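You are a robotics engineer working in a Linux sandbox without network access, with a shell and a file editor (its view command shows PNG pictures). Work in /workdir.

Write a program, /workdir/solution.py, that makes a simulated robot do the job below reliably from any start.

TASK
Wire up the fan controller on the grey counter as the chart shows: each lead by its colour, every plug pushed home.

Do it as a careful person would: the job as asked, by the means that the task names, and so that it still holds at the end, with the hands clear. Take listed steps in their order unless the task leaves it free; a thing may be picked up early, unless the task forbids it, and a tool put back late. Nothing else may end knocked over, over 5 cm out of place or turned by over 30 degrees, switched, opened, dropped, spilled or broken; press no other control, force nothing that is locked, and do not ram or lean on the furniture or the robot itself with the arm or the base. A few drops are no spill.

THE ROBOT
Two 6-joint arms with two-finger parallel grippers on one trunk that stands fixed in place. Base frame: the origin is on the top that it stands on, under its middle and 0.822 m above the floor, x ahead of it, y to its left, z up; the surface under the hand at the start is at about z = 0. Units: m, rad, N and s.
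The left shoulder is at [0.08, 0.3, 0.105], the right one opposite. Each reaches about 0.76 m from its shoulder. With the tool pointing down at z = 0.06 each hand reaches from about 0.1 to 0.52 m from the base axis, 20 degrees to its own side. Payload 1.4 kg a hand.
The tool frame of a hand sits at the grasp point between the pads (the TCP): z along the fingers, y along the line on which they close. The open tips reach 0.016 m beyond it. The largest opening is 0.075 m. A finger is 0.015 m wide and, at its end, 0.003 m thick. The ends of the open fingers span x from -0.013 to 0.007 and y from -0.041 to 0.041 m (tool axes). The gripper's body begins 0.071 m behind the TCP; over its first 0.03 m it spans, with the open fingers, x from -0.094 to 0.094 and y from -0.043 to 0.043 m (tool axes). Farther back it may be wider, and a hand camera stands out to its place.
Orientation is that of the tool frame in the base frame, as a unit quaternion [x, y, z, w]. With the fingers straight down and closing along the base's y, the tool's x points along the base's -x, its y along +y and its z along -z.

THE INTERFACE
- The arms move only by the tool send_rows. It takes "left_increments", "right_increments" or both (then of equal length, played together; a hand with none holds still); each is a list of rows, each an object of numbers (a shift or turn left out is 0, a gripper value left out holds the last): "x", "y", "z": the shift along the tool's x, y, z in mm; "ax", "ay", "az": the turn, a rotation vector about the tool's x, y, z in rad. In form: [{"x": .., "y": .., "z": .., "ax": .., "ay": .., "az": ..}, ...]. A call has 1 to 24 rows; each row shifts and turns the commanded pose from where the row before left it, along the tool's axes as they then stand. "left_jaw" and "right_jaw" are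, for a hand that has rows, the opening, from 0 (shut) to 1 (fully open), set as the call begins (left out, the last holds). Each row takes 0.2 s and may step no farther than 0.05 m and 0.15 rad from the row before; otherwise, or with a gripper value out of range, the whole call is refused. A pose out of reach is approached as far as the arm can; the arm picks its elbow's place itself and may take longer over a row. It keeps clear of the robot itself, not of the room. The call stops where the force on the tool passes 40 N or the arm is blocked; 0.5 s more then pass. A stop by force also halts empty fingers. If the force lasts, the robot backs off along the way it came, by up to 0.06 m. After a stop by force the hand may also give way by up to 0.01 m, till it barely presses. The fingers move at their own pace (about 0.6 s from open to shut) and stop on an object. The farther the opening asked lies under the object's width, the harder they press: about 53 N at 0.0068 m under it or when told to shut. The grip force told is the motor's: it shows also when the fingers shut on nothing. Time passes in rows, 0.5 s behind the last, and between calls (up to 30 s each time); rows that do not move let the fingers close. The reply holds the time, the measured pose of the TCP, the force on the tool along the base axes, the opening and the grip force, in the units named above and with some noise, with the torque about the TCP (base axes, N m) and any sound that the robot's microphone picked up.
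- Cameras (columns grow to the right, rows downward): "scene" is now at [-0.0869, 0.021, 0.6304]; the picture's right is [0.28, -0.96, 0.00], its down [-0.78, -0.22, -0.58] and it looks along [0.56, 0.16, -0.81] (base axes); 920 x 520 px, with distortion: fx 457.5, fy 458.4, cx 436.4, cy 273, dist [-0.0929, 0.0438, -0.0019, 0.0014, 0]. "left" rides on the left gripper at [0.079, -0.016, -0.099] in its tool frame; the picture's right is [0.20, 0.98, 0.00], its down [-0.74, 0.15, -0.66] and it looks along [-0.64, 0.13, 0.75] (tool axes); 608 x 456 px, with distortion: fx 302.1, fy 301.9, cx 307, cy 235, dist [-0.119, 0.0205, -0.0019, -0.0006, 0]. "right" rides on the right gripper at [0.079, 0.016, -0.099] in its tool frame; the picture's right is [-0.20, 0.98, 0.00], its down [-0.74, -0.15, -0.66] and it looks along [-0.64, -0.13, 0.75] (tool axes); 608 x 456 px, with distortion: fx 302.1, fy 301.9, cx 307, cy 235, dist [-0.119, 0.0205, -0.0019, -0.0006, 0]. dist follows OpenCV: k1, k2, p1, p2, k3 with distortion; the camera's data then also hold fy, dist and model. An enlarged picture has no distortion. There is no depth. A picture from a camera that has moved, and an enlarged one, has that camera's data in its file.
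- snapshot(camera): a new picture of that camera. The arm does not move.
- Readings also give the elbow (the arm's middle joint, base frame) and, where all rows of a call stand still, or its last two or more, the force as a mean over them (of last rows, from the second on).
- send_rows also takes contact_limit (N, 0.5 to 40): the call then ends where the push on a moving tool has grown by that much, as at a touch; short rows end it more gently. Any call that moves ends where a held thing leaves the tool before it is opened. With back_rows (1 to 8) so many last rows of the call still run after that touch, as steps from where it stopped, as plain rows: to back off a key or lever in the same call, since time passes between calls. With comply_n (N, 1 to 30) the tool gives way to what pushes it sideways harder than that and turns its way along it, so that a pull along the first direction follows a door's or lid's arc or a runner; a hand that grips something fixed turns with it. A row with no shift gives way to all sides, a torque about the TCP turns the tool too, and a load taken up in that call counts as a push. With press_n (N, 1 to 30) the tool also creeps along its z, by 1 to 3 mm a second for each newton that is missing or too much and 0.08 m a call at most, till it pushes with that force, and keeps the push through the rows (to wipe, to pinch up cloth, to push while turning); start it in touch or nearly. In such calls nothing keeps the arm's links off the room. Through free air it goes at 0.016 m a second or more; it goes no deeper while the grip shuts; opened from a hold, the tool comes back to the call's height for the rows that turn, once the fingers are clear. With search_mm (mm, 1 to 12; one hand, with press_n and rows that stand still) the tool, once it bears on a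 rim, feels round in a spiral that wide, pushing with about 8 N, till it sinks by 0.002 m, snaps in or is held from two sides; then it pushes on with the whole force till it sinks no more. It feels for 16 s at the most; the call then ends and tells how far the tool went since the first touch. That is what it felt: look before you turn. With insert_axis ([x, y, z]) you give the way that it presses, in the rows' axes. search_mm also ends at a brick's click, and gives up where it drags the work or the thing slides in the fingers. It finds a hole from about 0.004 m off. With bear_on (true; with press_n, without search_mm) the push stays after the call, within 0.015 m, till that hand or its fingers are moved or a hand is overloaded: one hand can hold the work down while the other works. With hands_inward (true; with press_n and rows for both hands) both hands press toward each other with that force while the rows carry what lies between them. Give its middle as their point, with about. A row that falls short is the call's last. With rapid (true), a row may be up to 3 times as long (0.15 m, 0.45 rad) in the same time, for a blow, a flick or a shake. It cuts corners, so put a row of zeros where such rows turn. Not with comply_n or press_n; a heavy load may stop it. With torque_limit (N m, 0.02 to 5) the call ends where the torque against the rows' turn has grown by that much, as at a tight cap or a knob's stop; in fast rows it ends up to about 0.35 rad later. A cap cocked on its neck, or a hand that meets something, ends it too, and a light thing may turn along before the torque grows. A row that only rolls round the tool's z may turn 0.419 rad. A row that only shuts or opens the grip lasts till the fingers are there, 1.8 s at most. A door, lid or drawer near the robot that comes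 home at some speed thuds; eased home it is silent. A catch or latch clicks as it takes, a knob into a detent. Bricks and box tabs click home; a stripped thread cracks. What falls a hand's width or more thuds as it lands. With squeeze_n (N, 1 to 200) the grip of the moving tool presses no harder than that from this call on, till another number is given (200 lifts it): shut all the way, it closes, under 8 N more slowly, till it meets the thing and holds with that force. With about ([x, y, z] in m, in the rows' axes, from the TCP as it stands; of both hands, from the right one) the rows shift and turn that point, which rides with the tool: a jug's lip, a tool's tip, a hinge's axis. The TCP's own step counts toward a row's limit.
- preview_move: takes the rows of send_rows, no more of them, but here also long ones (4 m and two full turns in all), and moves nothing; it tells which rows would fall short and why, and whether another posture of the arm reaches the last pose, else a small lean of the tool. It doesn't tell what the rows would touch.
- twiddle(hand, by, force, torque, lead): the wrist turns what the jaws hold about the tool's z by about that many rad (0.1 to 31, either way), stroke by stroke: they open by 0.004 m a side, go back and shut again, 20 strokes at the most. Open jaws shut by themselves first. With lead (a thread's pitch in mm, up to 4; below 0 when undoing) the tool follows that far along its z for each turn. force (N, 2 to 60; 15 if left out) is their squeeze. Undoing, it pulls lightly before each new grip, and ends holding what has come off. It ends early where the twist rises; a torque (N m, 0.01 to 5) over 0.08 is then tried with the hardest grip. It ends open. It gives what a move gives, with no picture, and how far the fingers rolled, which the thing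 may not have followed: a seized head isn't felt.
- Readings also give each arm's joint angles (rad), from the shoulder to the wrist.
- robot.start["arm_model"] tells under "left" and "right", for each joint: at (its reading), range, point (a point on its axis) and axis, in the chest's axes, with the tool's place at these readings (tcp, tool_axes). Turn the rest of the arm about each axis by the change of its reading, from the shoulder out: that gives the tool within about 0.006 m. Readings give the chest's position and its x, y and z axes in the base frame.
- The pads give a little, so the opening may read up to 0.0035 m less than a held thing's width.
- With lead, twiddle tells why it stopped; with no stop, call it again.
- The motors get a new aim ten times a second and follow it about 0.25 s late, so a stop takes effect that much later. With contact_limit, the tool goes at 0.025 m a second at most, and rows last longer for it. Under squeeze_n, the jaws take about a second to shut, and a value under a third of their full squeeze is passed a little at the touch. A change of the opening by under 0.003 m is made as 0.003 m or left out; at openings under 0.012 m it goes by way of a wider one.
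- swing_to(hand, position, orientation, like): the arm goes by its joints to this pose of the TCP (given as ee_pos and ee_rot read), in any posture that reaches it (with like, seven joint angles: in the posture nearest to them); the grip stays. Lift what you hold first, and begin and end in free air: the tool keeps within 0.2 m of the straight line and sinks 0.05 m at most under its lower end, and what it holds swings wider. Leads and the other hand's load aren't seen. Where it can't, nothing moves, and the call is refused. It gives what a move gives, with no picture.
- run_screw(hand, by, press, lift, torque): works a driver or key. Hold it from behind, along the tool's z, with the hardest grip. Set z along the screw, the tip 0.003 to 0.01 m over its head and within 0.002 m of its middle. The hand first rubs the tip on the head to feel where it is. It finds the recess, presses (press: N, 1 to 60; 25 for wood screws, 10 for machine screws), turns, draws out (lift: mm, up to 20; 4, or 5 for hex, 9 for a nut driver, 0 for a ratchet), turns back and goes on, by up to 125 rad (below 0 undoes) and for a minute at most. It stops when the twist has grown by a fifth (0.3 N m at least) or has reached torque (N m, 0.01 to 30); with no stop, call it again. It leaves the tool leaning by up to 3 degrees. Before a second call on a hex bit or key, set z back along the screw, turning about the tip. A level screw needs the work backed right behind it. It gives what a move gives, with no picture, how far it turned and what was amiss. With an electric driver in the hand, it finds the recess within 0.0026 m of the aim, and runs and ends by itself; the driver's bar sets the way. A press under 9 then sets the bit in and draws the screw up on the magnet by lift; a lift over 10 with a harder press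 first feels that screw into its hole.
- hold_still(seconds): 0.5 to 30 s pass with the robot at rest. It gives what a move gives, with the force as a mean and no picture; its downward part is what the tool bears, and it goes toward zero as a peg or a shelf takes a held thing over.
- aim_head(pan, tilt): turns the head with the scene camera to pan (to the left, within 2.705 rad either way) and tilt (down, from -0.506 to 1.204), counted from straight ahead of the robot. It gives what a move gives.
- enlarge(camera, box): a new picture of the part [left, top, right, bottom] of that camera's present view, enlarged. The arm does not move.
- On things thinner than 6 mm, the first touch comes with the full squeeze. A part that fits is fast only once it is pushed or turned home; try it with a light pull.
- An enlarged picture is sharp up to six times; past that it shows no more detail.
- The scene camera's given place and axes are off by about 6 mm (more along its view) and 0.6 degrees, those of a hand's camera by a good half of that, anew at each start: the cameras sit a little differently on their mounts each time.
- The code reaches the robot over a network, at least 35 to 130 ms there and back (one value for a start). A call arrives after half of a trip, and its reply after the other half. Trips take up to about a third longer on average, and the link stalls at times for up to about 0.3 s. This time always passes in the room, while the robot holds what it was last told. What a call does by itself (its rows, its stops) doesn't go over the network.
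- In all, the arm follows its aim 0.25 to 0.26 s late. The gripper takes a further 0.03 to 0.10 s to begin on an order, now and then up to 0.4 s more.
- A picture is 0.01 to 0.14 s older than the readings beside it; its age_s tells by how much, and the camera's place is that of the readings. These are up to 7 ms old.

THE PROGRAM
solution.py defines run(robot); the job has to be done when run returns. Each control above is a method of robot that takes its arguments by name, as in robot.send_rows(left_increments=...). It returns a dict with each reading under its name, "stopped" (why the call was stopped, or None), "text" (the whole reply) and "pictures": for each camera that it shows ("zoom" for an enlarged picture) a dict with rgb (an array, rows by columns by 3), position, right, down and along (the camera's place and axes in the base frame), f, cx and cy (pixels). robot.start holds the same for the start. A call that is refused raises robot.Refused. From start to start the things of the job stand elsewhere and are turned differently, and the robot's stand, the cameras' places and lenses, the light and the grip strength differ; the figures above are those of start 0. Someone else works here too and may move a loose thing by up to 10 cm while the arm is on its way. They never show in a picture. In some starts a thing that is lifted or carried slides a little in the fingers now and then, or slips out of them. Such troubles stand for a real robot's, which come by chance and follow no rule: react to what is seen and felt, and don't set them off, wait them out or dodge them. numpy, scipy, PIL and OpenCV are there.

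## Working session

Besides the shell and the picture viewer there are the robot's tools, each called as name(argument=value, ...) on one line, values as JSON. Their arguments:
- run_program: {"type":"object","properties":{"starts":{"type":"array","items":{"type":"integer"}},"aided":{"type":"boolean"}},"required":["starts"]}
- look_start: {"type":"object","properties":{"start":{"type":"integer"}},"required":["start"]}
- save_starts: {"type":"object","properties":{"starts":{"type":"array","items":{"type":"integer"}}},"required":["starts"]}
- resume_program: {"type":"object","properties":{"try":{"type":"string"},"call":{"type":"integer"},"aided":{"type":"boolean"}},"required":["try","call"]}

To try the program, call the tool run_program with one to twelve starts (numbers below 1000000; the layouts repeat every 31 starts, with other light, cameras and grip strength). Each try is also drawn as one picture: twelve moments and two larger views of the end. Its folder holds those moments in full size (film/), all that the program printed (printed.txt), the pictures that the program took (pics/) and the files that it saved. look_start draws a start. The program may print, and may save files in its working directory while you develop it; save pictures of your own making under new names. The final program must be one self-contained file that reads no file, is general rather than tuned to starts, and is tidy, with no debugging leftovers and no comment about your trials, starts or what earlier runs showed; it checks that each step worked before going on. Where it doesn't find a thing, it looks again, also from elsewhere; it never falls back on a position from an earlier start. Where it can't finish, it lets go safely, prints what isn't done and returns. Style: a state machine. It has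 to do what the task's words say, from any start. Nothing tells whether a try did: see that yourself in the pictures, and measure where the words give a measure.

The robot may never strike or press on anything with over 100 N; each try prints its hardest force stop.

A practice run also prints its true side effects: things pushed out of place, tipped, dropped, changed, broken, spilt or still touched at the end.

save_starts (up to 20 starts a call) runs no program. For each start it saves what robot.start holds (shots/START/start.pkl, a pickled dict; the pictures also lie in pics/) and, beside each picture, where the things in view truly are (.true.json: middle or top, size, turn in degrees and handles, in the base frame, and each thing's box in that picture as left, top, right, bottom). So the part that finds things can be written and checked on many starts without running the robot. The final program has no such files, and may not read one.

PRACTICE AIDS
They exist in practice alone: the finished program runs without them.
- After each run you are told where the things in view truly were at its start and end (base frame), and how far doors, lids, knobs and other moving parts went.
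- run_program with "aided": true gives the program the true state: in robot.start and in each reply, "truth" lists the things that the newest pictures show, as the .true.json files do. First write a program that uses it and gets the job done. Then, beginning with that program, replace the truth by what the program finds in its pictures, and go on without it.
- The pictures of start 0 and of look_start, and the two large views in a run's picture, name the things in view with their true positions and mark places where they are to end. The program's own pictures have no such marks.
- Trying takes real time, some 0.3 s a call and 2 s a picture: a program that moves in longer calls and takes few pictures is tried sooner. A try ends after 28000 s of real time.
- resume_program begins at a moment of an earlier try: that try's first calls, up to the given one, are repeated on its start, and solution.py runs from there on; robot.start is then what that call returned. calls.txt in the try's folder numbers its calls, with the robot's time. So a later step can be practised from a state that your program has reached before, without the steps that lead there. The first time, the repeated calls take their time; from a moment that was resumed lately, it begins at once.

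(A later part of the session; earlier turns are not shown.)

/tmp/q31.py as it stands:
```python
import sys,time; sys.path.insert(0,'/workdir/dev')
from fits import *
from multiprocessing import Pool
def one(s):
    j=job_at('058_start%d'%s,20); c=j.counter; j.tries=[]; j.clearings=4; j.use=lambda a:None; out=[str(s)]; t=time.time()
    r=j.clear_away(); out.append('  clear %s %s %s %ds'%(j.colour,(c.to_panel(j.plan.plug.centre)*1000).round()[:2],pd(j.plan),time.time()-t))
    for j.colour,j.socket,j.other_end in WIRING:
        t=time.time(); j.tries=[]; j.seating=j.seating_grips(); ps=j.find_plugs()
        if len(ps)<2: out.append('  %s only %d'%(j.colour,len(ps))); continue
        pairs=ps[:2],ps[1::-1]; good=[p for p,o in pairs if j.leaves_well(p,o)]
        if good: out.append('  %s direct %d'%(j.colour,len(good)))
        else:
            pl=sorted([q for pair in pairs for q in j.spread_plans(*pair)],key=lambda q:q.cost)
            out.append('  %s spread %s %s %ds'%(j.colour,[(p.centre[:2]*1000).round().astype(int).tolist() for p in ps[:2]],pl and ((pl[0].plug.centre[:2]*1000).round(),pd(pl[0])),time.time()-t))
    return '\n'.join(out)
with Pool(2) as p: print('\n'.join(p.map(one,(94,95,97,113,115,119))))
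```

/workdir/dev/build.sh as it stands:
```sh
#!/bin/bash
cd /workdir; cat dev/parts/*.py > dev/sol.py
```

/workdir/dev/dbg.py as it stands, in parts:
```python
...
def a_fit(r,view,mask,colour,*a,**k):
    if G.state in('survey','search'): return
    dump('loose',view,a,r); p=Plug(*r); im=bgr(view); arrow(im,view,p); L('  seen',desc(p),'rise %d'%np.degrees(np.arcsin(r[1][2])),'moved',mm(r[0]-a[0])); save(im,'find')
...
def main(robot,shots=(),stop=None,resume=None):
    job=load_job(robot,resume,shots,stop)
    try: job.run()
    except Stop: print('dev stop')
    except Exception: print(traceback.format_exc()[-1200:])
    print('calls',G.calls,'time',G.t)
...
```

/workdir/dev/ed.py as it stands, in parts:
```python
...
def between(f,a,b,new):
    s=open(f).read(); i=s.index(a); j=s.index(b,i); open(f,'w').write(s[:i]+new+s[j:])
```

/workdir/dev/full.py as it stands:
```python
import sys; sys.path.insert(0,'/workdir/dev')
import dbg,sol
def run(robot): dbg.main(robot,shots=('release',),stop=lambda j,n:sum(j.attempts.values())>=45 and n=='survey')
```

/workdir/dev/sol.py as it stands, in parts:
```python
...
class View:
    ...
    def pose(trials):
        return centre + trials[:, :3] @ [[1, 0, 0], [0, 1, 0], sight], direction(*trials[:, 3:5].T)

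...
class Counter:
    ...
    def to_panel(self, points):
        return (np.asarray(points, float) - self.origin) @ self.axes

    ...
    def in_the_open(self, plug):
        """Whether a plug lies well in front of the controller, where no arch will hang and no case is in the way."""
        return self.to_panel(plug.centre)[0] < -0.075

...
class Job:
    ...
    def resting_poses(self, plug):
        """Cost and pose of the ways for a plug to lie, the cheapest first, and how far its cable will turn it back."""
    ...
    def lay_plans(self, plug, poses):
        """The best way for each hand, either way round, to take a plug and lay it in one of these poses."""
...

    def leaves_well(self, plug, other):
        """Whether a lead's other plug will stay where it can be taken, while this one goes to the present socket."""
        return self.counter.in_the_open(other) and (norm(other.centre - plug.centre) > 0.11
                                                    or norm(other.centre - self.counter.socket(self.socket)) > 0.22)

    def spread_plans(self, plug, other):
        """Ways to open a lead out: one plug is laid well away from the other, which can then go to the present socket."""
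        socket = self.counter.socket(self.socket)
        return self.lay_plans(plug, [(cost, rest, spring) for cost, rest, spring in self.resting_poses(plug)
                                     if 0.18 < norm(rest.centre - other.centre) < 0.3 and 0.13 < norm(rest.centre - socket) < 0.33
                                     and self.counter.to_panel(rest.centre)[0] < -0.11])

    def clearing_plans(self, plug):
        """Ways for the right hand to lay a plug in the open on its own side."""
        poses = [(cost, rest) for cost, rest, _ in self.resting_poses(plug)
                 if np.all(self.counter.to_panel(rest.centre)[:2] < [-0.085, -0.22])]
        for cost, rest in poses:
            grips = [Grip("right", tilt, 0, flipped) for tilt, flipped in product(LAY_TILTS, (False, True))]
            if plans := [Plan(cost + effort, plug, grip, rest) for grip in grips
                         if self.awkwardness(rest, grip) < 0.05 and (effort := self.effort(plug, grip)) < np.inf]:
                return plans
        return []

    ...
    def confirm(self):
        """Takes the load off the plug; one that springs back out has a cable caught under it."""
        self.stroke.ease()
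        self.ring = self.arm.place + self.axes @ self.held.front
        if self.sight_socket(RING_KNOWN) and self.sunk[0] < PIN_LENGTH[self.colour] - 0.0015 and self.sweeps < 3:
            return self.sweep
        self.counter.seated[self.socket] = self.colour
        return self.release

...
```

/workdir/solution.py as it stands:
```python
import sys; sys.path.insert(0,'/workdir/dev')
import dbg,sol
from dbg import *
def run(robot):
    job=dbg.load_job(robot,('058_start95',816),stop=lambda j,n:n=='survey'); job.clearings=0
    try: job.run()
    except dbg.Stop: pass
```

```bash
cd /workdir && python - <<'E'
import sys; sys.path.insert(0,'dev'); from ed import *
between(J,'''    def leaves_well(''','''    def clearing_plans(''','''    def leaves_well(self, plug, other):
        """Whether a lead's other plug will stay where it can be taken, while this one goes to the present socket."""
        far = self.socket.startswith("controller") and norm(other.centre - self.counter.socket(self.socket)) > 0.22
        return self.counter.in_the_open(other) and (far or norm(other.centre - plug.centre) > 0.11)

    def spread_plans(self, plug, other):
        """Ways to open a lead out: one plug is laid well away from the other, which can then go to the present socket."""
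        socket, poses = self.counter.socket(self.socket), []
        for cost, rest, spring in self.resting_poses(plug):
            apart, span, depth = norm(rest.centre - other.centre), norm(rest.centre - socket), self.counter.to_panel(rest.centre)[0]
            if 0.14 < apart < 0.3 and 0.13 < span < 0.38 and depth < -0.09:
                poses.append((cost + 5 * (max(0.18 - apart, 0) + max(span - 0.33, 0) + max(depth + 0.11, 0)), rest, spring))
        return self.lay_plans(plug, sorted(poses, key=lambda pose: pose[0]))

''')
sub(J,"PIN_LENGTH[self.colour] - 0.0015 and self.sweeps","PIN_LENGTH[self.colour] - 0.0011 and self.sweeps")
E
sh dev/build.sh; time python /tmp/q31.py
```

```text
94
  clear white [  65. -224.] 0.27 right t0 r0 f1 ([250, -100], 90) 2s
  red spread [[261, -4], [220, 7]] (array([220.,   7.]), '0.99 right t0 r0 f0 ([100, -100], -135)') 5s
  blue direct 2
  white spread [[405, -95], [452, -120]] (array([405., -95.]), '1.03 right t0 r0 f1 ([225, -50], 119)') 4s
  green direct 2
  yellow spread [[398, 380], [358, 361]] (array([358., 361.]), '1.02 left t0 r0 f0 ([225, 300], -135)') 5s
  orange spread [[295, -83], [338, -97]] (array([295., -83.]), '1.33 right t0 r0 f1 ([175, -100], 150)') 4s
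95
  clear white [  65. -257.] 0.29 right t0 r0 f1 ([175, -50], 105) 1s
  red spread [[217, 82], [173, 93]] (array([173.,  93.]), '0.98 left t0 r0 f1 ([125, -75], -105)') 5s
  blue direct 2
  white spread [[442, -92], [402, -77]] (array([402., -77.]), '1.08 left t-29 r0 f0 ([175, 0], 119)') 3s
  green direct 1
  yellow spread [[384, 356], [425, 374]] (array([384., 356.]), '1.15 left t0 r0 f0 ([225, 350], -120)') 5s
  orange spread [[299, -86], [338, -60]] (array([299., -86.]), '1.13 right t0 r0 f0 ([225, -200], 165)') 3s
97
  clear white [  69. -254.] 0.20 right t0 r0 f1 ([225, -25], 135) 2s
  red spread [[250, 96], [209, 111]] (array([250.,  96.]), '0.99 left t0 r0 f1 ([200, -75], -105)') 5s
  blue direct 2
  white spread [[436, -29], [395, -27]] (array([395., -27.]), '1.03 left t-14 r0 f0 ([200, 0], 135)') 3s
  green direct 2
  yellow spread [[368, 467], [409, 450]] (array([368., 467.]), '1.03 left t0 r0 f0 ([225, 425], -105)') 5s
  orange spread [[304, -19], [349, -20]] (array([304., -19.]), '1.00 left t0 r0 f0 ([175, 25], 119)') 4s
113
  clear white [  72. -174.] 0.29 right t14 r0 f0 ([200, -100], 119) 1s
  red spread [[162, 60], [201, 80]] (array([162.,  60.]), '0.97 left t0 r0 f1 ([175, -100], -75)') 5s
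  blue direct 2
  white spread [[457, -39], [419, -48]] (array([419., -48.]), '1.02 right t14 r0 f0 ([225, 0], 135)') 3s
  green direct 1
  yellow spread [[402, 330], [355, 324]] (array([355., 324.]), '1.03 left t0 r0 f0 ([200, 425], -165)') 4s
  orange spread [[373, -94], [329, -95]] (array([329., -95.]), '1.00 left t-14 r0 f0 ([200, -125], 135)') 3s
115
  clear white [  59. -234.] 0.18 right t-14 r0 f1 ([250, 0], 119) 1s
  red spread [[240, 247], [197, 249]] (array([197., 249.]), '1.10 right t-29 r0 f0 ([200, -50], -90)') 5s
  blue direct 2
  white spread [[439, 0], [396, -6]] (array([396.,  -6.]), '1.00 left t-14 r0 f0 ([225, 25], 135)') 3s
  green direct 2
  yellow spread [[391, 479], [433, 467]] (array([391., 479.]), '1.14 left t0 r0 f0 ([225, 450], -135)') 5s
  orange spread [[292, 10], [336, 14]] (array([292.,  10.]), '1.04 left t0 r0 f0 ([200, -100], 165)') 4s
119
  clear white [  73. -180.] 0.61 right t0 r0 f1 ([150, -150], 105) 2s
  red spread [[90, 112], [130, 95]] (array([130.,  95.]), '1.49 left t-29 r0 f1 ([175, -50], -90)') 6s
  blue direct 1
  white spread [[393, -67], [353, -50]] (array([353., -50.]), '1.04 left t-14 r0 f0 ([175, 0], 119)') 5s
  green direct 2
  yellow spread [[335, 341], [375, 336]] (array([375., 336.]), '1.33 left t0 r0 f0 ([175, 100], 180)') 5s
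  orange spread [[221, -69], [268, -72]] (array([221., -69.]), '1.48 right t0 r0 f1 ([175, 50], 180)') 4s
real	1m37.488s
user	2m57.709s
sys	0m0.972s
```

```bash
cd /workdir && cp -r dev/parts dev/parts_064 && cp dev/full.py solution.py
```

```text
(no output)
```

run_program(starts=[97,113,115,124,127,130])

```text
start 97: the program ran to its end; ended at 18 s after 20 calls; force stops 0; side effects: none; picture: runs/064_start97/film.png
truly, at the start (base frame, m): yellow lead middle [0.448, 0.578, 0.002]; yellow plug middle [0.375, 0.466, 0.006], turned 156.0 degrees; yellow plug middle [0.415, 0.448, 0.006], turned -24.0 degrees; green lead middle [0.13, -0.005, 0.002]; green plug middle [0.117, 0.128, 0.006], turned 176.0 degrees; green plug middle [0.161, 0.125, 0.006], turned -4.0 degrees; white lead middle [0.416, -0.151, 0.002]; white plug middle [0.402, -0.019, 0.006], turned 177.0 degrees; white plug middle [0.446, -0.021, 0.006], turned -3.0 degrees; blue lead middle [0.185, 0.512, 0.002]; blue plug middle [0.157, 0.383, 0.006], turned 177.0 degrees; blue plug middle [0.201, 0.382, 0.006], turned 177.0 degrees; red lead middle [0.269, 0.232, 0.002]; red plug middle [0.221, 0.114, 0.006], turned 159.0 degrees; red plug middle [0.262, 0.099, 0.006], turned 158.0 degrees; orange lead middle [0.336, -0.144, 0.002]
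truly, at the end (base frame, m): yellow lead middle [0.448, 0.578, 0.002]; yellow plug middle [0.375, 0.466, 0.006], turned 156.0 degrees; yellow plug middle [0.415, 0.448, 0.006], turned -24.0 degrees; green lead middle [0.13, -0.005, 0.002]; green plug middle [0.117, 0.128, 0.006], turned 176.0 degrees; green plug middle [0.161, 0.125, 0.006], turned -4.0 degrees; white lead middle [0.416, -0.151, 0.002]; white plug middle [0.402, -0.019, 0.006], turned 177.0 degrees; white plug middle [0.446, -0.021, 0.006], turned -3.0 degrees; blue lead middle [0.185, 0.512, 0.002]; blue plug middle [0.157, 0.383, 0.006], turned 177.0 degrees; blue plug middle [0.201, 0.382, 0.006], turned 177.0 degrees; red lead middle [0.269, 0.232, 0.002]; red plug middle [0.221, 0.114, 0.006], turned 159.0 degrees; red plug middle [0.262, 0.099, 0.006], turned 158.0 degrees; orange lead middle [0.336, -0.144, 0.002]
", line 1042, in loose_plugs
    centre, axis, score = fit_loose_plug(part, part.colour_map(colour, grey, True), colour,
                          ~~~~~~~~~~~~~~^^^^^^^^^^^^^^^^^^^^^^^^^^^^^^^^^^^^^^^^^^^^^^^^^^^
                                         centre, axis, 0.006, 0.3, 0.003)
                                         ^^^^^^^^^^^^^^^^^^^^^^^^^^^^^^^^
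  File "/workdir/dev/dbg.py", line 32, in g
    r=f(*a,**k); after(r,*a,**k); return r
                 ~~~~~^^^^^^^^^^
  File "/workdir/dev/dbg.py", line 43, in a_fit
    dump('loose',view,a,r); p=Plug(*r); im=bgr(view); arrow(im,view,p); L('  seen',desc(p),'rise %d'%np.degrees(np.arcsin(r[1][2])),'moved',mm(r[0]-a[0])); save(im,'find')
    ~~~~^^^^^^^^^^^^^^^^^^
  File "/workdir/dev/dbg.py", line 45, in dump
    os.makedirs('fits',exist_ok=True); pickle.dump((cv2.imencode('.jpg',bgr(view),[1,96])[1],view.origin,view.axes,view.focal,view.centre,G.job.arm.grey,G.job.colour,a),open('fits/%04d_%s.pkl'%(G.calls,tag),'wb'))
                                                                                                                                          ^^^^^^^^^^^^^^
AttributeError: 'NoneType' object has no attribute 'grey'

calls 20 time 16.0

start 113: the program ran to its end; ended at 19 s after 20 calls; force stops 0; side effects: none; picture: runs/064_start113/film.png
truly, at the start (base frame, m): yellow lead middle [0.369, 0.461, 0.002]; yellow plug middle [0.355, 0.329, 0.006], turned -177.0 degrees; yellow plug middle [0.399, 0.331, 0.006], turned 3.0 degrees; green lead middle [0.269, -0.175, 0.002]; green plug middle [0.227, -0.048, 0.006], turned -171.0 degrees; green plug middle [0.27, -0.041, 0.006], turned 9.0 degrees; white lead middle [0.446, -0.166, 0.002]; white plug middle [0.403, -0.04, 0.006], turned -171.0 degrees; white plug middle [0.447, -0.033, 0.006], turned 9.0 degrees; blue lead middle [0.197, 0.326, 0.002]; blue plug middle [0.119, 0.22, 0.006], turned 153.0 degrees; blue plug middle [0.158, 0.2, 0.006], turned 153.0 degrees; red lead middle [0.188, 0.195, 0.002]; red plug middle [0.155, 0.068, 0.006], turned -155.0 degrees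; red plug middle [0.195, 0.087, 0.006], turned -155.0 degrees; orange lead middle [0.345, -0.218, 0.002]
truly, at the end (base frame, m): yellow lead middle [0.369, 0.461, 0.002]; yellow plug middle [0.355, 0.329, 0.006], turned -177.0 degrees; yellow plug middle [0.399, 0.331, 0.006], turned 3.0 degrees; green lead middle [0.269, -0.175, 0.002]; green plug middle [0.227, -0.048, 0.006], turned -171.0 degrees; green plug middle [0.27, -0.041, 0.006], turned 9.0 degrees; white lead middle [0.446, -0.166, 0.002]; white plug middle [0.403, -0.04, 0.006], turned -171.0 degrees; white plug middle [0.447, -0.033, 0.006], turned 9.0 degrees; blue lead middle [0.197, 0.326, 0.002]; blue plug middle [0.119, 0.22, 0.006], turned 153.0 degrees; blue plug middle [0.158, 0.2, 0.006], turned 153.0 degrees; red lead middle [0.188, 0.195, 0.002]; red plug middle [0.155, 0.068, 0.006], turned -155.0 degrees; red plug middle [0.195, 0.087, 0.006], turned -155.0 degrees; orange lead middle [0.345, -0.218, 0.002]
", line 1042, in loose_plugs
    centre, axis, score = fit_loose_plug(part, part.colour_map(colour, grey, True), colour,
                          ~~~~~~~~~~~~~~^^^^^^^^^^^^^^^^^^^^^^^^^^^^^^^^^^^^^^^^^^^^^^^^^^^
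                                         centre, axis, 0.006, 0.3, 0.003)
                                         ^^^^^^^^^^^^^^^^^^^^^^^^^^^^^^^^
  File "/workdir/dev/dbg.py", line 32, in g
    r=f(*a,**k); after(r,*a,**k); return r
                 ~~~~~^^^^^^^^^^
  File "/workdir/dev/dbg.py", line 43, in a_fit
    dump('loose',view,a,r); p=Plug(*r); im=bgr(view); arrow(im,view,p); L('  seen',desc(p),'rise %d'%np.degrees(np.arcsin(r[1][2])),'moved',mm(r[0]-a[0])); save(im,'find')
    ~~~~^^^^^^^^^^^^^^^^^^
  File "/workdir/dev/dbg.py", line 45, in dump
    os.makedirs('fits',exist_ok=True); pickle.dump((cv2.imencode('.jpg',bgr(view),[1,96])[1],view.origin,view.axes,view.focal,view.centre,G.job.arm.grey,G.job.colour,a),open('fits/%04d_%s.pkl'%(G.calls,tag),'wb'))
                                                                                                                                          ^^^^^^^^^^^^^^
AttributeError: 'NoneType' object has no attribute 'grey'

calls 20 time 16.5

start 115: the program ran to its end; ended at 18 s after 20 calls; force stops 0; side effects: none; picture: runs/064_start115/film.png
truly, at the start (base frame, m): yellow lead middle [0.45, 0.6, 0.002]; yellow plug middle [0.39, 0.481, 0.006], turned 163.0 degrees; yellow plug middle [0.432, 0.468, 0.006], turned -17.0 degrees; green lead middle [0.132, -0.05, 0.002]; green plug middle [0.123, 0.083, 0.006], turned 174.0 degrees; green plug middle [0.167, 0.078, 0.006], turned -6.0 degrees; white lead middle [0.434, -0.131, 0.002]; white plug middle [0.395, -0.004, 0.006], turned -172.0 degrees; white plug middle [0.438, 0.002, 0.006], turned 8.0 degrees; blue lead middle [0.178, 0.532, 0.002]; blue plug middle [0.218, 0.407, 0.006], turned 130.0 degrees; blue plug middle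 [0.257, 0.427, 0.006], turned -153.0 degrees; red lead middle [0.203, 0.328, 0.005]; red plug middle [0.197, 0.252, 0.006], turned -157.0 degrees; red plug middle [0.24, 0.249, 0.006], turned -4.0 degrees; orange lead middle [0.326, -0.116, 0.002]
truly, at the end (base frame, m): yellow lead middle [0.45, 0.6, 0.002]; yellow plug middle [0.39, 0.481, 0.006], turned 163.0 degrees; yellow plug middle [0.432, 0.468, 0.006], turned -17.0 degrees; green lead middle [0.132, -0.05, 0.002]; green plug middle [0.123, 0.083, 0.006], turned 174.0 degrees; green plug middle [0.167, 0.078, 0.006], turned -6.0 degrees; white lead middle [0.434, -0.131, 0.002]; white plug middle [0.395, -0.004, 0.006], turned -172.0 degrees; white plug middle [0.438, 0.002, 0.006], turned 8.0 degrees; blue lead middle [0.178, 0.532, 0.002]; blue plug middle [0.218, 0.407, 0.006], turned 130.0 degrees; blue plug middle [0.257, 0.427, 0.006], turned -153.0 degrees; red lead middle [0.203, 0.328, 0.005]; red plug middle [0.197, 0.252, 0.006], turned -157.0 degrees; red plug middle [0.24, 0.249, 0.006], turned -4.0 degrees; orange lead middle [0.326, -0.116, 0.002]
", line 1042, in loose_plugs
    centre, axis, score = fit_loose_plug(part, part.colour_map(colour, grey, True), colour,
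                          ~~~~~~~~~~~~~~^^^^^^^^^^^^^^^^^^^^^^^^^^^^^^^^^^^^^^^^^^^^^^^^^^^
                                         centre, axis, 0.006, 0.3, 0.003)
                                         ^^^^^^^^^^^^^^^^^^^^^^^^^^^^^^^^
  File "/workdir/dev/dbg.py", line 32, in g
    r=f(*a,**k); after(r,*a,**k); return r
                 ~~~~~^^^^^^^^^^
  File "/workdir/dev/dbg.py", line 43, in a_fit
    dump('loose',view,a,r); p=Plug(*r); im=bgr(view); arrow(im,view,p); L('  seen',desc(p),'rise %d'%np.degrees(np.arcsin(r[1][2])),'moved',mm(r[0]-a[0])); save(im,'find')
    ~~~~^^^^^^^^^^^^^^^^^^
  File "/workdir/dev/dbg.py", line 45, in dump
    os.makedirs('fits',exist_ok=True); pickle.dump((cv2.imencode('.jpg',bgr(view),[1,96])[1],view.origin,view.axes,view.focal,view.centre,G.job.arm.grey,G.job.colour,a),open('fits/%04d_%s.pkl'%(G.calls,tag),'wb'))
                                                                                                                                          ^^^^^^^^^^^^^^
AttributeError: 'NoneType' object has no attribute 'grey'

calls 20 time 16.1

start 124: the program ran to its end; ended at 18 s after 20 calls; force stops 0; side effects: none; picture: runs/064_start124/film.png
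truly, at the start (base frame, m): yellow lead middle [0.345, 0.491, 0.002]; yellow plug middle [0.366, 0.359, 0.006], turned -162.0 degrees; yellow plug middle [0.408, 0.373, 0.006], turned 18.0 degrees; green lead middle [0.235, -0.189, 0.002]; green plug middle [0.204, -0.059, 0.006], turned -176.0 degrees; green plug middle [0.248, -0.056, 0.006], turned 4.0 degrees; white lead middle [0.417, -0.247, 0.002]; white plug middle [0.403, -0.115, 0.006], turned 176.0 degrees; white plug middle [0.447, -0.118, 0.006], turned -4.0 degrees; blue lead middle [0.207, 0.465, 0.002]; blue plug middle [0.186, 0.335, 0.006], turned -180.0 degrees; blue plug middle [0.23, 0.336, 0.006], turned -180.0 degrees; red lead middle [0.262, 0.169, 0.002]; red plug middle [0.234, 0.041, 0.006], turned 178.0 degrees; red plug middle [0.278, 0.039, 0.006], turned 143.0 degrees; orange lead middle [0.355, -0.226, 0.002]
truly, at the end (base frame, m): yellow lead middle [0.345, 0.491, 0.002]; yellow plug middle [0.366, 0.359, 0.006], turned -162.0 degrees; yellow plug middle [0.408, 0.373, 0.006], turned 18.0 degrees; green lead middle [0.235, -0.189, 0.002]; green plug middle [0.204, -0.059, 0.006], turned -176.0 degrees; green plug middle [0.248, -0.056, 0.006], turned 4.0 degrees; white lead middle [0.417, -0.247, 0.002]; white plug middle [0.403, -0.115, 0.006], turned 176.0 degrees; white plug middle [0.447, -0.118, 0.006], turned -4.0 degrees; blue lead middle [0.207, 0.465, 0.002]; blue plug middle [0.186, 0.335, 0.006], turned -180.0 degrees; blue plug middle [0.23, 0.336, 0.006], turned -180.0 degrees; red lead middle [0.262, 0.169, 0.002]; red plug middle [0.234, 0.041, 0.006], turned 178.0 degrees; red plug middle [0.278, 0.039, 0.006], turned 143.0 degrees; orange lead middle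 [0.355, -0.226, 0.002]
", line 1042, in loose_plugs
    centre, axis, score = fit_loose_plug(part, part.colour_map(colour, grey, True), colour,
                          ~~~~~~~~~~~~~~^^^^^^^^^^^^^^^^^^^^^^^^^^^^^^^^^^^^^^^^^^^^^^^^^^^
                                         centre, axis, 0.006, 0.3, 0.003)
                                         ^^^^^^^^^^^^^^^^^^^^^^^^^^^^^^^^
  File "/workdir/dev/dbg.py", line 32, in g
    r=f(*a,**k); after(r,*a,**k); return r
                 ~~~~~^^^^^^^^^^
  File "/workdir/dev/dbg.py", line 43, in a_fit
    dump('loose',view,a,r); p=Plug(*r); im=bgr(view); arrow(im,view,p); L('  seen',desc(p),'rise %d'%np.degrees(np.arcsin(r[1][2])),'moved',mm(r[0]-a[0])); save(im,'find')
    ~~~~^^^^^^^^^^^^^^^^^^
  File "/workdir/dev/dbg.py", line 45, in dump
    os.makedirs('fits',exist_ok=True); pickle.dump((cv2.imencode('.jpg',bgr(view),[1,96])[1],view.origin,view.axes,view.focal,view.centre,G.job.arm.grey,G.job.colour,a),open('fits/%04d_%s.pkl'%(G.calls,tag),'wb'))
                                                                                                                                          ^^^^^^^^^^^^^^
AttributeError: 'NoneType' object has no attribute 'grey'

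calls 20 time 16.0

start 127: the program ran to its end; ended at 18 s after 20 calls; force stops 0; side effects: none; picture: runs/064_start127/film.png
truly, at the start (base frame, m): yellow lead middle [0.404, 0.501, 0.002]; yellow plug middle [0.346, 0.381, 0.006], turned -19.0 degrees; yellow plug middle [0.383, 0.369, 0.006], turned 163.0 degrees; green lead middle [0.183, -0.156, 0.002]; green plug middle [0.122, -0.041, 0.006], turned -158.0 degrees; green plug middle [0.161, -0.023, 0.006], turned -167.0 degrees; white lead middle [0.376, -0.185, 0.002]; white plug middle [0.396, -0.053, 0.006], turned 162.0 degrees; white plug middle [0.438, -0.067, 0.006], turned -18.0 degrees; blue lead middle [0.302, 0.411, 0.002]; blue plug middle [0.214, 0.311, 0.006], turned 146.0 degrees; blue plug middle [0.254, 0.292, 0.006], turned 148.0 degrees; red lead middle [0.164, 0.096, 0.002]; red plug middle [0.213, -0.026, 0.006], turned -149.0 degrees; red plug middle [0.25, -0.002, 0.006], turned 48.0 degrees; orange lead middle [0.284, -0.252, 0.002]
truly, at the end (base frame, m): yellow lead middle [0.404, 0.501, 0.002]; yellow plug middle [0.346, 0.381, 0.006], turned -19.0 degrees; yellow plug middle [0.383, 0.369, 0.006], turned 163.0 degrees; green lead middle [0.183, -0.156, 0.002]; green plug middle [0.122, -0.041, 0.006], turned -158.0 degrees; green plug middle [0.161, -0.023, 0.006], turned -167.0 degrees; white lead middle [0.376, -0.185, 0.002]; white plug middle [0.396, -0.053, 0.006], turned 162.0 degrees; white plug middle [0.438, -0.067, 0.006], turned -18.0 degrees; blue lead middle [0.302, 0.411, 0.002]; blue plug middle [0.214, 0.311, 0.006], turned 146.0 degrees; blue plug middle [0.254, 0.292, 0.006], turned 148.0 degrees; red lead middle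 [0.164, 0.096, 0.002]; red plug middle [0.213, -0.026, 0.006], turned -149.0 degrees; red plug middle [0.25, -0.002, 0.006], turned 48.0 degrees; orange lead middle [0.284, -0.252, 0.002]
", line 1042, in loose_plugs
    centre, axis, score = fit_loose_plug(part, part.colour_map(colour, grey, True), colour,
                          ~~~~~~~~~~~~~~^^^^^^^^^^^^^^^^^^^^^^^^^^^^^^^^^^^^^^^^^^^^^^^^^^^
                                         centre, axis, 0.006, 0.3, 0.003)
                                         ^^^^^^^^^^^^^^^^^^^^^^^^^^^^^^^^
  File "/workdir/dev/dbg.py", line 32, in g
    r=f(*a,**k); after(r,*a,**k); return r
                 ~~~~~^^^^^^^^^^
  File "/workdir/dev/dbg.py", line 43, in a_fit
    dump('loose',view,a,r); p=Plug(*r); im=bgr(view); arrow(im,view,p); L('  seen',desc(p),'rise %d'%np.degrees(np.arcsin(r[1][2])),'moved',mm(r[0]-a[0])); save(im,'find')
    ~~~~^^^^^^^^^^^^^^^^^^
  File "/workdir/dev/dbg.py", line 45, in dump
    os.makedirs('fits',exist_ok=True); pickle.dump((cv2.imencode('.jpg',bgr(view),[1,96])[1],view.origin,view.axes,view.focal,view.centre,G.job.arm.grey,G.job.colour,a),open('fits/%04d_%s.pkl'%(G.calls,tag),'wb'))
                                                                                                                                          ^^^^^^^^^^^^^^
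AttributeError: 'NoneType' object has no attribute 'grey'

calls 20 time 16.2

start 130: the program ran to its end; ended at 19 s after 20 calls; force stops 0; side effects: none; picture: runs/064_start130/film.png
truly, at the start (base frame, m): yellow lead middle [0.326, 0.611, 0.002]; yellow plug middle [0.32, 0.477, 0.006], turned -173.0 degrees; yellow plug middle [0.364, 0.482, 0.006], turned 7.0 degrees; green lead middle [0.131, -0.053, 0.002]; green plug middle [0.156, 0.078, 0.006], turned 160.0 degrees; green plug middle [0.197, 0.063, 0.006], turned -20.0 degrees; white lead middle [0.428, -0.134, 0.002]; white plug middle [0.393, -0.006, 0.006], turned -174.0 degrees; white plug middle [0.437, -0.001, 0.006], turned 6.0 degrees; blue lead middle [0.209, 0.549, 0.002]; blue plug middle [0.18, 0.421, 0.006], turned 177.0 degrees; blue plug middle [0.224, 0.419, 0.006], turned 177.0 degrees; red lead middle [0.251, 0.195, 0.002]; red plug middle [0.234, 0.064, 0.006], turned -178.0 degrees; red plug middle [0.278, 0.066, 0.006], turned 147.0 degrees; orange lead middle [0.35, -0.145, 0.002]
truly, at the end (base frame, m): yellow lead middle [0.326, 0.611, 0.002]; yellow plug middle [0.32, 0.477, 0.006], turned -173.0 degrees; yellow plug middle [0.364, 0.482, 0.006], turned 7.0 degrees; green lead middle [0.131, -0.053, 0.002]; green plug middle [0.156, 0.078, 0.006], turned 160.0 degrees; green plug middle [0.197, 0.063, 0.006], turned -20.0 degrees; white lead middle [0.428, -0.134, 0.002]; white plug middle [0.393, -0.006, 0.006], turned -174.0 degrees; white plug middle [0.437, -0.001, 0.006], turned 6.0 degrees; blue lead middle [0.209, 0.549, 0.002]; blue plug middle [0.18, 0.421, 0.006], turned 177.0 degrees; blue plug middle [0.224, 0.419, 0.006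], turned 177.0 degrees; red lead middle [0.251, 0.195, 0.002]; red plug middle [0.234, 0.064, 0.006], turned -178.0 degrees; red plug middle [0.278, 0.066, 0.006], turned 147.0 degrees; orange lead middle [0.35, -0.145, 0.002]
", line 1042, in loose_plugs
    centre, axis, score = fit_loose_plug(part, part.colour_map(colour, grey, True), colour,
                          ~~~~~~~~~~~~~~^^^^^^^^^^^^^^^^^^^^^^^^^^^^^^^^^^^^^^^^^^^^^^^^^^^
                                         centre, axis, 0.006, 0.3, 0.003)
                                         ^^^^^^^^^^^^^^^^^^^^^^^^^^^^^^^^
  File "/workdir/dev/dbg.py", line 32, in g
    r=f(*a,**k); after(r,*a,**k); return r
                 ~~~~~^^^^^^^^^^
  File "/workdir/dev/dbg.py", line 43, in a_fit
    dump('loose',view,a,r); p=Plug(*r); im=bgr(view); arrow(im,view,p); L('  seen',desc(p),'rise %d'%np.degrees(np.arcsin(r[1][2])),'moved',mm(r[0]-a[0])); save(im,'find')
    ~~~~^^^^^^^^^^^^^^^^^^
  File "/workdir/dev/dbg.py", line 45, in dump
    os.makedirs('fits',exist_ok=True); pickle.dump((cv2.imencode('.jpg',bgr(view),[1,96])[1],view.origin,view.axes,view.focal,view.centre,G.job.arm.grey,G.job.colour,a),open('fits/%04d_%s.pkl'%(G.calls,tag),'wb'))
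                                                                                                                                          ^^^^^^^^^^^^^^
AttributeError: 'NoneType' object has no attribute 'grey'

calls 20 time 16.6
```

```bash
cd /workdir && python - <<'E'
import sys; sys.path.insert(0,'dev'); from ed import *
sub(D,"if G.state in('survey','search'): return","if G.state in('survey','search','clear_away'): return")
sub(D,"print(traceback.format_exc()[-1200:])","L(traceback.format_exc()); print(traceback.format_exc()[-150:])")
E
```

```text
(no output)
```

run_program(starts=[97,113,115,124])

```text
start 97: the program ran to its end; ended at 2362 s after 1793 calls; force stops 0; side effects: none; picture: runs/065_start97/film.png
truly, at the start (base frame, m): yellow lead middle [0.448, 0.578, 0.002]; yellow plug middle [0.375, 0.466, 0.006], turned 156.0 degrees; yellow plug middle [0.415, 0.448, 0.006], turned -24.0 degrees; green lead middle [0.13, -0.005, 0.002]; green plug middle [0.117, 0.128, 0.006], turned 176.0 degrees; green plug middle [0.161, 0.125, 0.006], turned -4.0 degrees; white lead middle [0.416, -0.151, 0.002]; white plug middle [0.402, -0.019, 0.006], turned 177.0 degrees; white plug middle [0.446, -0.021, 0.006], turned -3.0 degrees; blue lead middle [0.185, 0.512, 0.002]; blue plug middle [0.157, 0.383, 0.006], turned 177.0 degrees; blue plug middle [0.201, 0.382, 0.006], turned 177.0 degrees; red lead middle [0.269, 0.232, 0.002]; red plug middle [0.221, 0.114, 0.006], turned 159.0 degrees; red plug middle [0.262, 0.099, 0.006], turned 158.0 degrees; orange lead middle [0.336, -0.144, 0.002]
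truly, at the end (base frame, m): yellow lead middle [0.458, 0.38, 0.065]; yellow plug middle [0.52, 0.478, 0.052], turned 109.0 degrees; yellow plug middle [0.337, 0.33, 0.052], turned -165.0 degrees; green lead middle [0.456, 0.332, 0.053]; green plug middle [0.52, 0.422, 0.052], turned 157.0 degrees; green plug middle [0.337, 0.28, 0.052], turned -28.0 degrees; white lead middle [0.471, 0.226, 0.097]; white plug middle [0.52, 0.3, 0.052], turned 150.0 degrees; white plug middle [0.337, 0.23, 0.052], turned -7.0 degrees; blue lead middle [0.454, 0.118, 0.072]; blue plug middle [0.519, 0.17, 0.054], turned 129.0 degrees; blue plug middle [0.337, 0.18, 0.054], turned 140.0 degrees; red lead middle [0.432, 0.107, 0.073]; red plug middle [0.337, 0.13, 0.054], turned -123.0 degrees; red plug middle [0.52, 0.038, 0.054], turned 102.0 degrees; orange lead middle [0.513, -0.107, 0.069]
white lead, controller ALARM: the hand cannot get to the lead
red lead, controller POWER: the fingers do not get down round the plug
red lead, battery POWER: the plug cannot be stood up in the fingers
red lead, battery POWER: the plug cannot be stood up in the fingers
red lead, battery POWER: the socket is out of reach with this grip
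white lead, controller ALARM: the plug has left the fingers
All twelve plugs are home.
calls 1793 time 2361.3

start 113: the program ran to its end; ended at 2358 s after 1675 calls; force stops 0; side effects: none; picture: runs/065_start113/film.png
truly, at the start (base frame, m): yellow lead middle [0.369, 0.461, 0.002]; yellow plug middle [0.355, 0.329, 0.006], turned -177.0 degrees; yellow plug middle [0.399, 0.331, 0.006], turned 3.0 degrees; green lead middle [0.269, -0.175, 0.002]; green plug middle [0.227, -0.048, 0.006], turned -171.0 degrees; green plug middle [0.27, -0.041, 0.006], turned 9.0 degrees; white lead middle [0.446, -0.166, 0.002]; white plug middle [0.403, -0.04, 0.006], turned -171.0 degrees; white plug middle [0.447, -0.033, 0.006], turned 9.0 degrees; blue lead middle [0.197, 0.326, 0.002]; blue plug middle [0.119, 0.22, 0.006], turned 153.0 degrees; blue plug middle [0.158, 0.2, 0.006], turned 153.0 degrees; red lead middle [0.188, 0.195, 0.002]; red plug middle [0.155, 0.068, 0.006], turned -155.0 degrees; red plug middle [0.195, 0.087, 0.006], turned -155.0 degrees; orange lead middle [0.345, -0.218, 0.002]
truly, at the end (base frame, m): yellow lead middle [0.458, 0.309, 0.064]; yellow plug middle [0.52, 0.378, 0.052], turned 152.0 degrees; yellow plug middle [0.337, 0.23, 0.052], turned 140.0 degrees; green lead middle [0.401, 0.263, 0.058]; green plug middle [0.519, 0.322, 0.052], turned 22.0 degrees; green plug middle [0.337, 0.18, 0.052], turned 0.0 degrees; white lead middle [0.469, 0.139, 0.065]; white plug middle [0.52, 0.2, 0.052], turned -83.0 degrees; white plug middle [0.337, 0.13, 0.052], turned 1.0 degrees; blue lead middle [0.455, 0.022, 0.076]; blue plug middle [0.52, 0.07, 0.054], turned 161.0 degrees; blue plug middle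 [0.337, 0.08, 0.054], turned -173.0 degrees; red lead middle [0.42, 0.015, 0.069]; red plug middle [0.52, -0.062, 0.054], turned -177.0 degrees; red plug middle [0.337, 0.03, 0.055], turned 106.0 degrees; orange lead middle [0.498, -0.193, 0.06]
blue lead, blower FAN: the fingers do not get down round the plug
white lead, buzzer ALARM: the fingers do not get down round the plug
white lead, buzzer ALARM: the fingers do not get down round the plug
white lead, buzzer ALARM: the plug cannot be stood up in the fingers
All twelve plugs are home.
calls 1675 time 2357.7

start 115: the program ran to its end; ended at 2668 s after 1821 calls; force stops 0; side effects: none; picture: runs/065_start115/film.png
truly, at the start (base frame, m): yellow lead middle [0.45, 0.6, 0.002]; yellow plug middle [0.39, 0.481, 0.006], turned 163.0 degrees; yellow plug middle [0.432, 0.468, 0.006], turned -17.0 degrees; green lead middle [0.132, -0.05, 0.002]; green plug middle [0.123, 0.083, 0.006], turned 174.0 degrees; green plug middle [0.167, 0.078, 0.006], turned -6.0 degrees; white lead middle [0.434, -0.131, 0.002]; white plug middle [0.395, -0.004, 0.006], turned -172.0 degrees; white plug middle [0.438, 0.002, 0.006], turned 8.0 degrees; blue lead middle [0.178, 0.532, 0.002]; blue plug middle [0.218, 0.407, 0.006], turned 130.0 degrees; blue plug middle [0.257, 0.427, 0.006], turned -153.0 degrees; red lead middle [0.203, 0.328, 0.005]; red plug middle [0.197, 0.252, 0.006], turned -157.0 degrees; red plug middle [0.24, 0.249, 0.006], turned -4.0 degrees; orange lead middle [0.326, -0.116, 0.002]
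truly, at the end (base frame, m): yellow lead middle [0.475, 0.403, 0.091]; yellow plug middle [0.519, 0.478, 0.052], turned 156.0 degrees; yellow plug middle [0.337, 0.33, 0.052], turned -152.0 degrees; green lead middle [0.473, 0.31, 0.094]; green plug middle [0.52, 0.422, 0.052], turned -155.0 degrees; green plug middle [0.337, 0.28, 0.052], turned 29.0 degrees; white lead middle [0.416, 0.29, 0.058]; white plug middle [0.52, 0.3, 0.052], turned 158.0 degrees; white plug middle [0.337, 0.23, 0.052], turned -37.0 degrees; blue lead middle [0.44, 0.1, 0.079]; blue plug middle [0.337, 0.18, 0.054], turned 179.0 degrees; blue plug middle [0.52, 0.17, 0.054], turned -48.0 degrees; red lead middle [0.302, 0.03, 0.028]; red plug middle [0.337, 0.129, 0.057], turned 108.0 degrees; red plug middle [0.223, 0.004, 0.008], turned -24.0 degrees; orange lead middle [0.537, -0.082, 0.063]
white lead, controller ALARM: the hand cannot get to the lead
red lead, battery POWER: the fingers missed the cable
red lead, battery POWER: the fingers do not get down round the plug
red lead, battery POWER: the fingers missed the cable
red lead, battery POWER: the plug is not where it was
red lead, battery POWER: the hand cannot get to the lead
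red lead, battery POWER: the plug is not where it was
red lead, battery POWER: the plug is not where it was
red lead, battery POWER: the plug is not where it was
red lead, battery POWER: the plug is not where it was
red lead, battery POWER: the plug is not where it was
red lead, battery POWER: the plug is not where it was
white lead, controller ALARM: the plug is not where it was
white lead, buzzer ALARM: the plug is not where it was
orange lead, battery LIGHT: the plug is not where it was
orange lead, battery LIGHT: the plug is not where it was
Not done: no plug is home in battery POWER
calls 1821 time 2668.2

start 124: the program ran to its end; ended at 2266 s after 1703 calls; force stops 0; side effects: none; picture: runs/065_start124/film.png
truly, at the start (base frame, m): yellow lead middle [0.345, 0.491, 0.002]; yellow plug middle [0.366, 0.359, 0.006], turned -162.0 degrees; yellow plug middle [0.408, 0.373, 0.006], turned 18.0 degrees; green lead middle [0.235, -0.189, 0.002]; green plug middle [0.204, -0.059, 0.006], turned -176.0 degrees; green plug middle [0.248, -0.056, 0.006], turned 4.0 degrees; white lead middle [0.417, -0.247, 0.002]; white plug middle [0.403, -0.115, 0.006], turned 176.0 degrees; white plug middle [0.447, -0.118, 0.006], turned -4.0 degrees; blue lead middle [0.207, 0.465, 0.002]; blue plug middle [0.186, 0.335, 0.006], turned -180.0 degrees; blue plug middle [0.23, 0.336, 0.006], turned -180.0 degrees; red lead middle [0.262, 0.169, 0.002]; red plug middle [0.234, 0.041, 0.006], turned 178.0 degrees; red plug middle [0.278, 0.039, 0.006], turned 143.0 degrees; orange lead middle [0.355, -0.226, 0.002]
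truly, at the end (base frame, m): yellow lead middle [0.454, 0.287, 0.06]; yellow plug middle [0.52, 0.378, 0.052], turned 156.0 degrees; yellow plug middle [0.337, 0.23, 0.052], turned 160.0 degrees; green lead middle [0.426, 0.246, 0.052]; green plug middle [0.52, 0.322, 0.052], turned 159.0 degrees; green plug middle [0.337, 0.18, 0.052], turned -48.0 degrees; white lead middle [0.448, 0.126, 0.059]; white plug middle [0.52, 0.2, 0.052], turned 9.0 degrees; white plug middle [0.337, 0.13, 0.052], turned -51.0 degrees; blue lead middle [0.455, 0.029, 0.066]; blue plug middle [0.52, 0.07, 0.054], turned 118.0 degrees; blue plug middle [0.337, 0.08, 0.054], turned 141.0 degrees; red lead middle [0.445, 0.009, 0.055]; red plug middle [0.52, -0.062, 0.054], turned 94.0 degrees; red plug middle [0.337, 0.03, 0.054], turned -133.0 degrees; orange lead middle [0.544, -0.219, 0.082]
orange lead, grill LIGHT: the socket is not seen under the plug
orange lead, grill LIGHT: the plug cannot be stood up in the fingers
All twelve plugs are home.
calls 1703 time 2266.0
```

```bash
cd /workdir; for s in 115 97; do sh dev/sum.sh 065_start$s; done; for s in 97 113 115 124; do awk '/== confirm/{c=$6;f=1} f&&/ring/{r=$5} f&&/sunk/{printf "%s:%s%s(%s) ",substr(c,1,3),$5,$6,r;f=0}' runs/065_start$s/log.txt; echo; done
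```

```text
20 whi con.ALA R (400,-6) c0.19 t0 F ->(250,0)@119 !hand cannot get to lead
31 whi con.ALA R (400,-7) c0.59 t-14 F ->(250,0)@119
65 whi con.ALA R (440,1) c0.32 t-14 F ->(225,-125)@150
101 red con.POW R (197,249) c1.10 t-29 ->(200,-50)@-90
106 red con.POW L (190,264) c0.87 t32 21/-8/53 24/-10/29 c OK
179 red bat.POW L (449,89) c3.10 t-14 ->(359,1)@8 TUG !fingers missed cable
198 red bat.POW L (339,96) c3.62 t2 [stop202] [stop204] [stop208] !fingers do not get down round pl
222 red bat.POW L (405,71) c3.09 t0 ->(302,65)@2 TUG !fingers missed cable
241 red bat.POW L (339,90) c4.24 t8
244 red bat.POW L (339,90) c1.60 t32 r-14 !plug is not where it was
254 red bat.POW L (425,58) c3.95 t-14 ->(330,8)@8 TUG
286 red bat.POW L (328,147) c2.12 t14 F ->(250,175)@75
289 red bat.POW L (358,117) c1.39 t23 r-14 !hand cannot get to lead
300 red bat.POW L (329,147) c2.17 t14 F ->(250,175)@75 !plug is not where it was
310 red bat.POW R (338,94) c2.55 t29 F ->(225,-50)@-75 !plug is not where it was
320 red bat.POW L (329,147) c2.62 t1
323 red bat.POW L (340,126) c1.58 t2 !plug is not where it was
333 red bat.POW L (328,147) c2.48 t0 F ->(250,175)@90 !plug is not where it was
343 red bat.POW L (328,147) c2.66 t1
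346 red bat.POW L (340,126) c2.26 t2 !plug is not where it was
356 red bat.POW L (328,147) c2.72 t1
359 red bat.POW L (405,53) c2.42 t0 ->(318,67)@2 TUG
389 red bat.POW L (338,98) c3.39 t29 r14 F ->(225,75)@-135 !plug is not where it was
400 blu con.FAN L (219,403) c0.70 t32 21/-6/55 24/-8/24 c w OK
481 blu blo.FAN L (262,374) c1.34 t-14 ->(250,400)@180
511 blu blo.FAN L (253,398) c0.94 t13 18/-4/76 20/-6/53 22/-7/33 c w OK
622 whi con.ALA L (265,-58) c1.28 t0 ->(250,-50)@105
655 whi con.ALA L (254,-52) c1.31 t2 !plug is not where it was
666 whi con.ALA L (207,-102) c1.54 t0 ->(250,75)@105
699 whi con.ALA L (257,74) c0.68 t13 20/2/56 21/-3/41 21/-4/29 c OK
797 whi buz.ALA L (242,156) c0.96 t-26
802 whi buz.ALA R (242,156) c1.33 t-29 ->(200,175)@-165 !plug is not where it was
813 whi buz.ALA L (242,155) c1.11 t-26
816 whi buz.ALA L (242,155) c1.54 t29 F ->(225,75)@-135
848 whi buz.ALA L (221,75) c1.03 t2 20/2/69 18/2/42 18/0/23 c OK
948 gre con.MEA L (168,75) c0.81 t13 19/-2/79 20/-7/54 23/-8/22 c OK
1047 gre hub.MEA L (192,158) c1.02 t23 22/-5/64 25/-6/24 c OK
1126 yel con.PIT L (391,479) c0.99 t0 ->(225,450)@-135
1157 yel con.PIT L (432,463) c0.70 t13 22/-2/79 23/-4/51 24/-5/24 c OK
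1254 yel hub.PIT L (226,390) c0.82 t23 20/-4/63 22/-5/27 c OK
1338 ora bat.LIG L (292,11) c1.05 t0 ->(225,150)@105
1369 ora bat.LIG L (205,58) c1.03 t0 ->(200,-50)@180 !plug is not where it was
1380 ora bat.LIG R (226,143) c1.13 t14 ->(225,-125)@-120
1413 ora bat.LIG L (224,-116) c0.79 t32 !plug is not where it was
1424 ora bat.LIG R (198,59) c0.96 t32 22/-6/56 23/-6/42 23/-6/42 c OK
1535 ora gri.LIG R (286,-91) c0.77 t13 20/-4/75 23/-5/27 c OK
1611 red bat.POW L (420,52) c2.39 t14 ->(311,9)@3 TUG
1644 red bat.POW R (386,6) c2.89 t-14 ->(300,-125)@-120
1689 red bat.POW L (309,-51) c1.22 t14 ->(275,-100)@-120
1694 red bat.POW R (309,-51) c1.22 t0 ->(275,-100)@-105
1725 red bat.POW L (290,-45) c1.26 t0 ->(225,-50)@-135
1755 red bat.POW L (250,-17) c1.30 t0 ->(200,-75)@-135
1789 red bat.POW L (252,-1) c1.33 t0 ->(175,-50)@-149

20 whi con.ALA R (391,-26) c0.20 t0 F ->(225,-25)@135 !hand cannot get to lead
31 whi con.ALA R (392,-27) c0.60 t-14 F ->(225,-25)@135
65 whi con.ALA R (439,-29) c0.32 t-14 F ->(225,-150)@150
102 red con.POW L (250,96) c0.99 t0 F ->(200,-75)@-105
134 red con.POW R (149,12) c1.35 t0 ->(200,-200)@-90 !fingers do not get down round pl
171 red con.POW L (147,13) c1.56 t0 F ->(300,25)@0
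202 red con.POW R (303,26) c0.54 t32 21/-5/55 22/-4/35 c OK
278 red bat.POW L (215,-40) c0.77 t32 20/-6/61 20/-6/55 20/-6/51 20/-6/49 20/-6/48 20/-6/47 !plug cannot be stood up in finge
434 red bat.POW R (397,13) c1.17 t-14 ->(400,-125)@-45
469 red bat.POW R (388,-72) c0.57 t32 18/-7/56 !plug cannot be stood up in finge
514 red bat.POW R (283,-82) c0.75 t23 20/-5/65 24/-7/28 c !socket is out of reach with this
575 red bat.POW R (303,51) c0.64 t32 21/-5/56 23/-6/34 c OK
661 blu con.FAN L (190,382) c0.68 t32 22/-5/56 25/-7/26 c OK
731 blu blo.FAN L (168,374) c1.39 t2 18/-2/72 19/-2/48 19/-8/28 c OK
830 whi con.ALA L (249,-96) c1.35 t-14 ->(250,-50)@90
863 whi con.ALA L (255,-53) c0.91 t2 21/0/89 21/-1/53 !plug has left fingers
933 whi con.ALA R (280,32) c1.19 t-29 ->(225,25)@-135
966 whi con.ALA L (223,33) c0.74 t23 20/-4/67 23/-9/34 26/-9/16 c OK
1064 whi buz.ALA L (375,396) c1.42 t0 F ->(225,450)@165
1096 whi buz.ALA L (240,437) c1.47 t13 r14 22/-2/59 25/-6/39 27/-6/20 c OK
1205 gre con.MEA L (147,122) c0.72 t23 22/-4/66 24/-5/26 c OK
1277 gre hub.MEA L (160,197) c0.94 t32 22/-4/58 26/-6/25 c OK
1356 yel con.PIT L (367,467) c0.99 t0 ->(225,475)@-149
1387 yel con.PIT L (409,447) c0.74 t2 18/-1/91 20/-5/57 23/-7/18 c w OK
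1494 yel hub.PIT L (193,437) c0.79 t32
1496 yel hub.PIT L (193,437) c0.84 t23 22/-5/62 24/-7/39 c OK
1569 ora bat.LIG R (304,-19) c1.02 t-14 F ->(175,-25)@135
1603 ora bat.LIG R (348,-12) c1.34 t-29 F ->(300,-50)@119
1637 ora bat.LIG R (304,-45) c0.62 t32 21/-5/56 22/-5/40 c OK
1714 ora gri.LIG R (239,-53) c0.78 t23 20/-2/68 21/-5/26 c OK
red:[9.40.(0.64) red:[9.20.(0.66) blu:[9.40.1](0.68) blu:[9.30.1](0.68) whi:[13.50.2](0.70) whi:[13.70.(0.70) gre:[13.90.1](0.70) gre:[13.90.1](0.68) yel:[13.40.2](0.72) yel:[13.80.2](0.64) ora:[9.40.1](0.63) ora:[9.40.3](0.43) 
red:[9.20.1](0.70) red:[9.40.1](0.64) blu:[9.30.(0.65) blu:[9.30.1](0.67) whi:[13.80.(0.67) whi:[13.70.(0.65) gre:[14.0.3](0.67) gre:[13.90.(0.64) yel:[12.40.1](0.44) yel:[12.90.(0.47) yel:[12.70.(0.48) yel:[12.90.1](0.45) yel:[13.80.1](0.67) ora:[9.20.(0.64) ora:[9.30.(0.41) 
red:[9.40.2](0.70) blu:[9.20.1](0.68) blu:[9.40.1](0.69) whi:[13.90.2](0.69) whi:[13.80.2](0.57) gre:[13.80.1](0.65) gre:[13.90.2](0.64) yel:[14.0.1](0.67) yel:[13.90.1](0.67) ora:[9.30.2](0.62) ora:[9.40.1](0.36) 
red:[9.30.(0.64) red:[9.30.1](0.64) blu:[9.40.1](0.67) blu:[9.30.1](0.67) whi:[13.70.1](0.69) whi:[13.40.1](0.67) gre:[13.80.1](0.68) gre:[13.90.2](0.67) yel:[13.80.(0.67) yel:[13.80.1](0.68) ora:[9.20.(0.65) ora:[9.60.(0.41) 
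```

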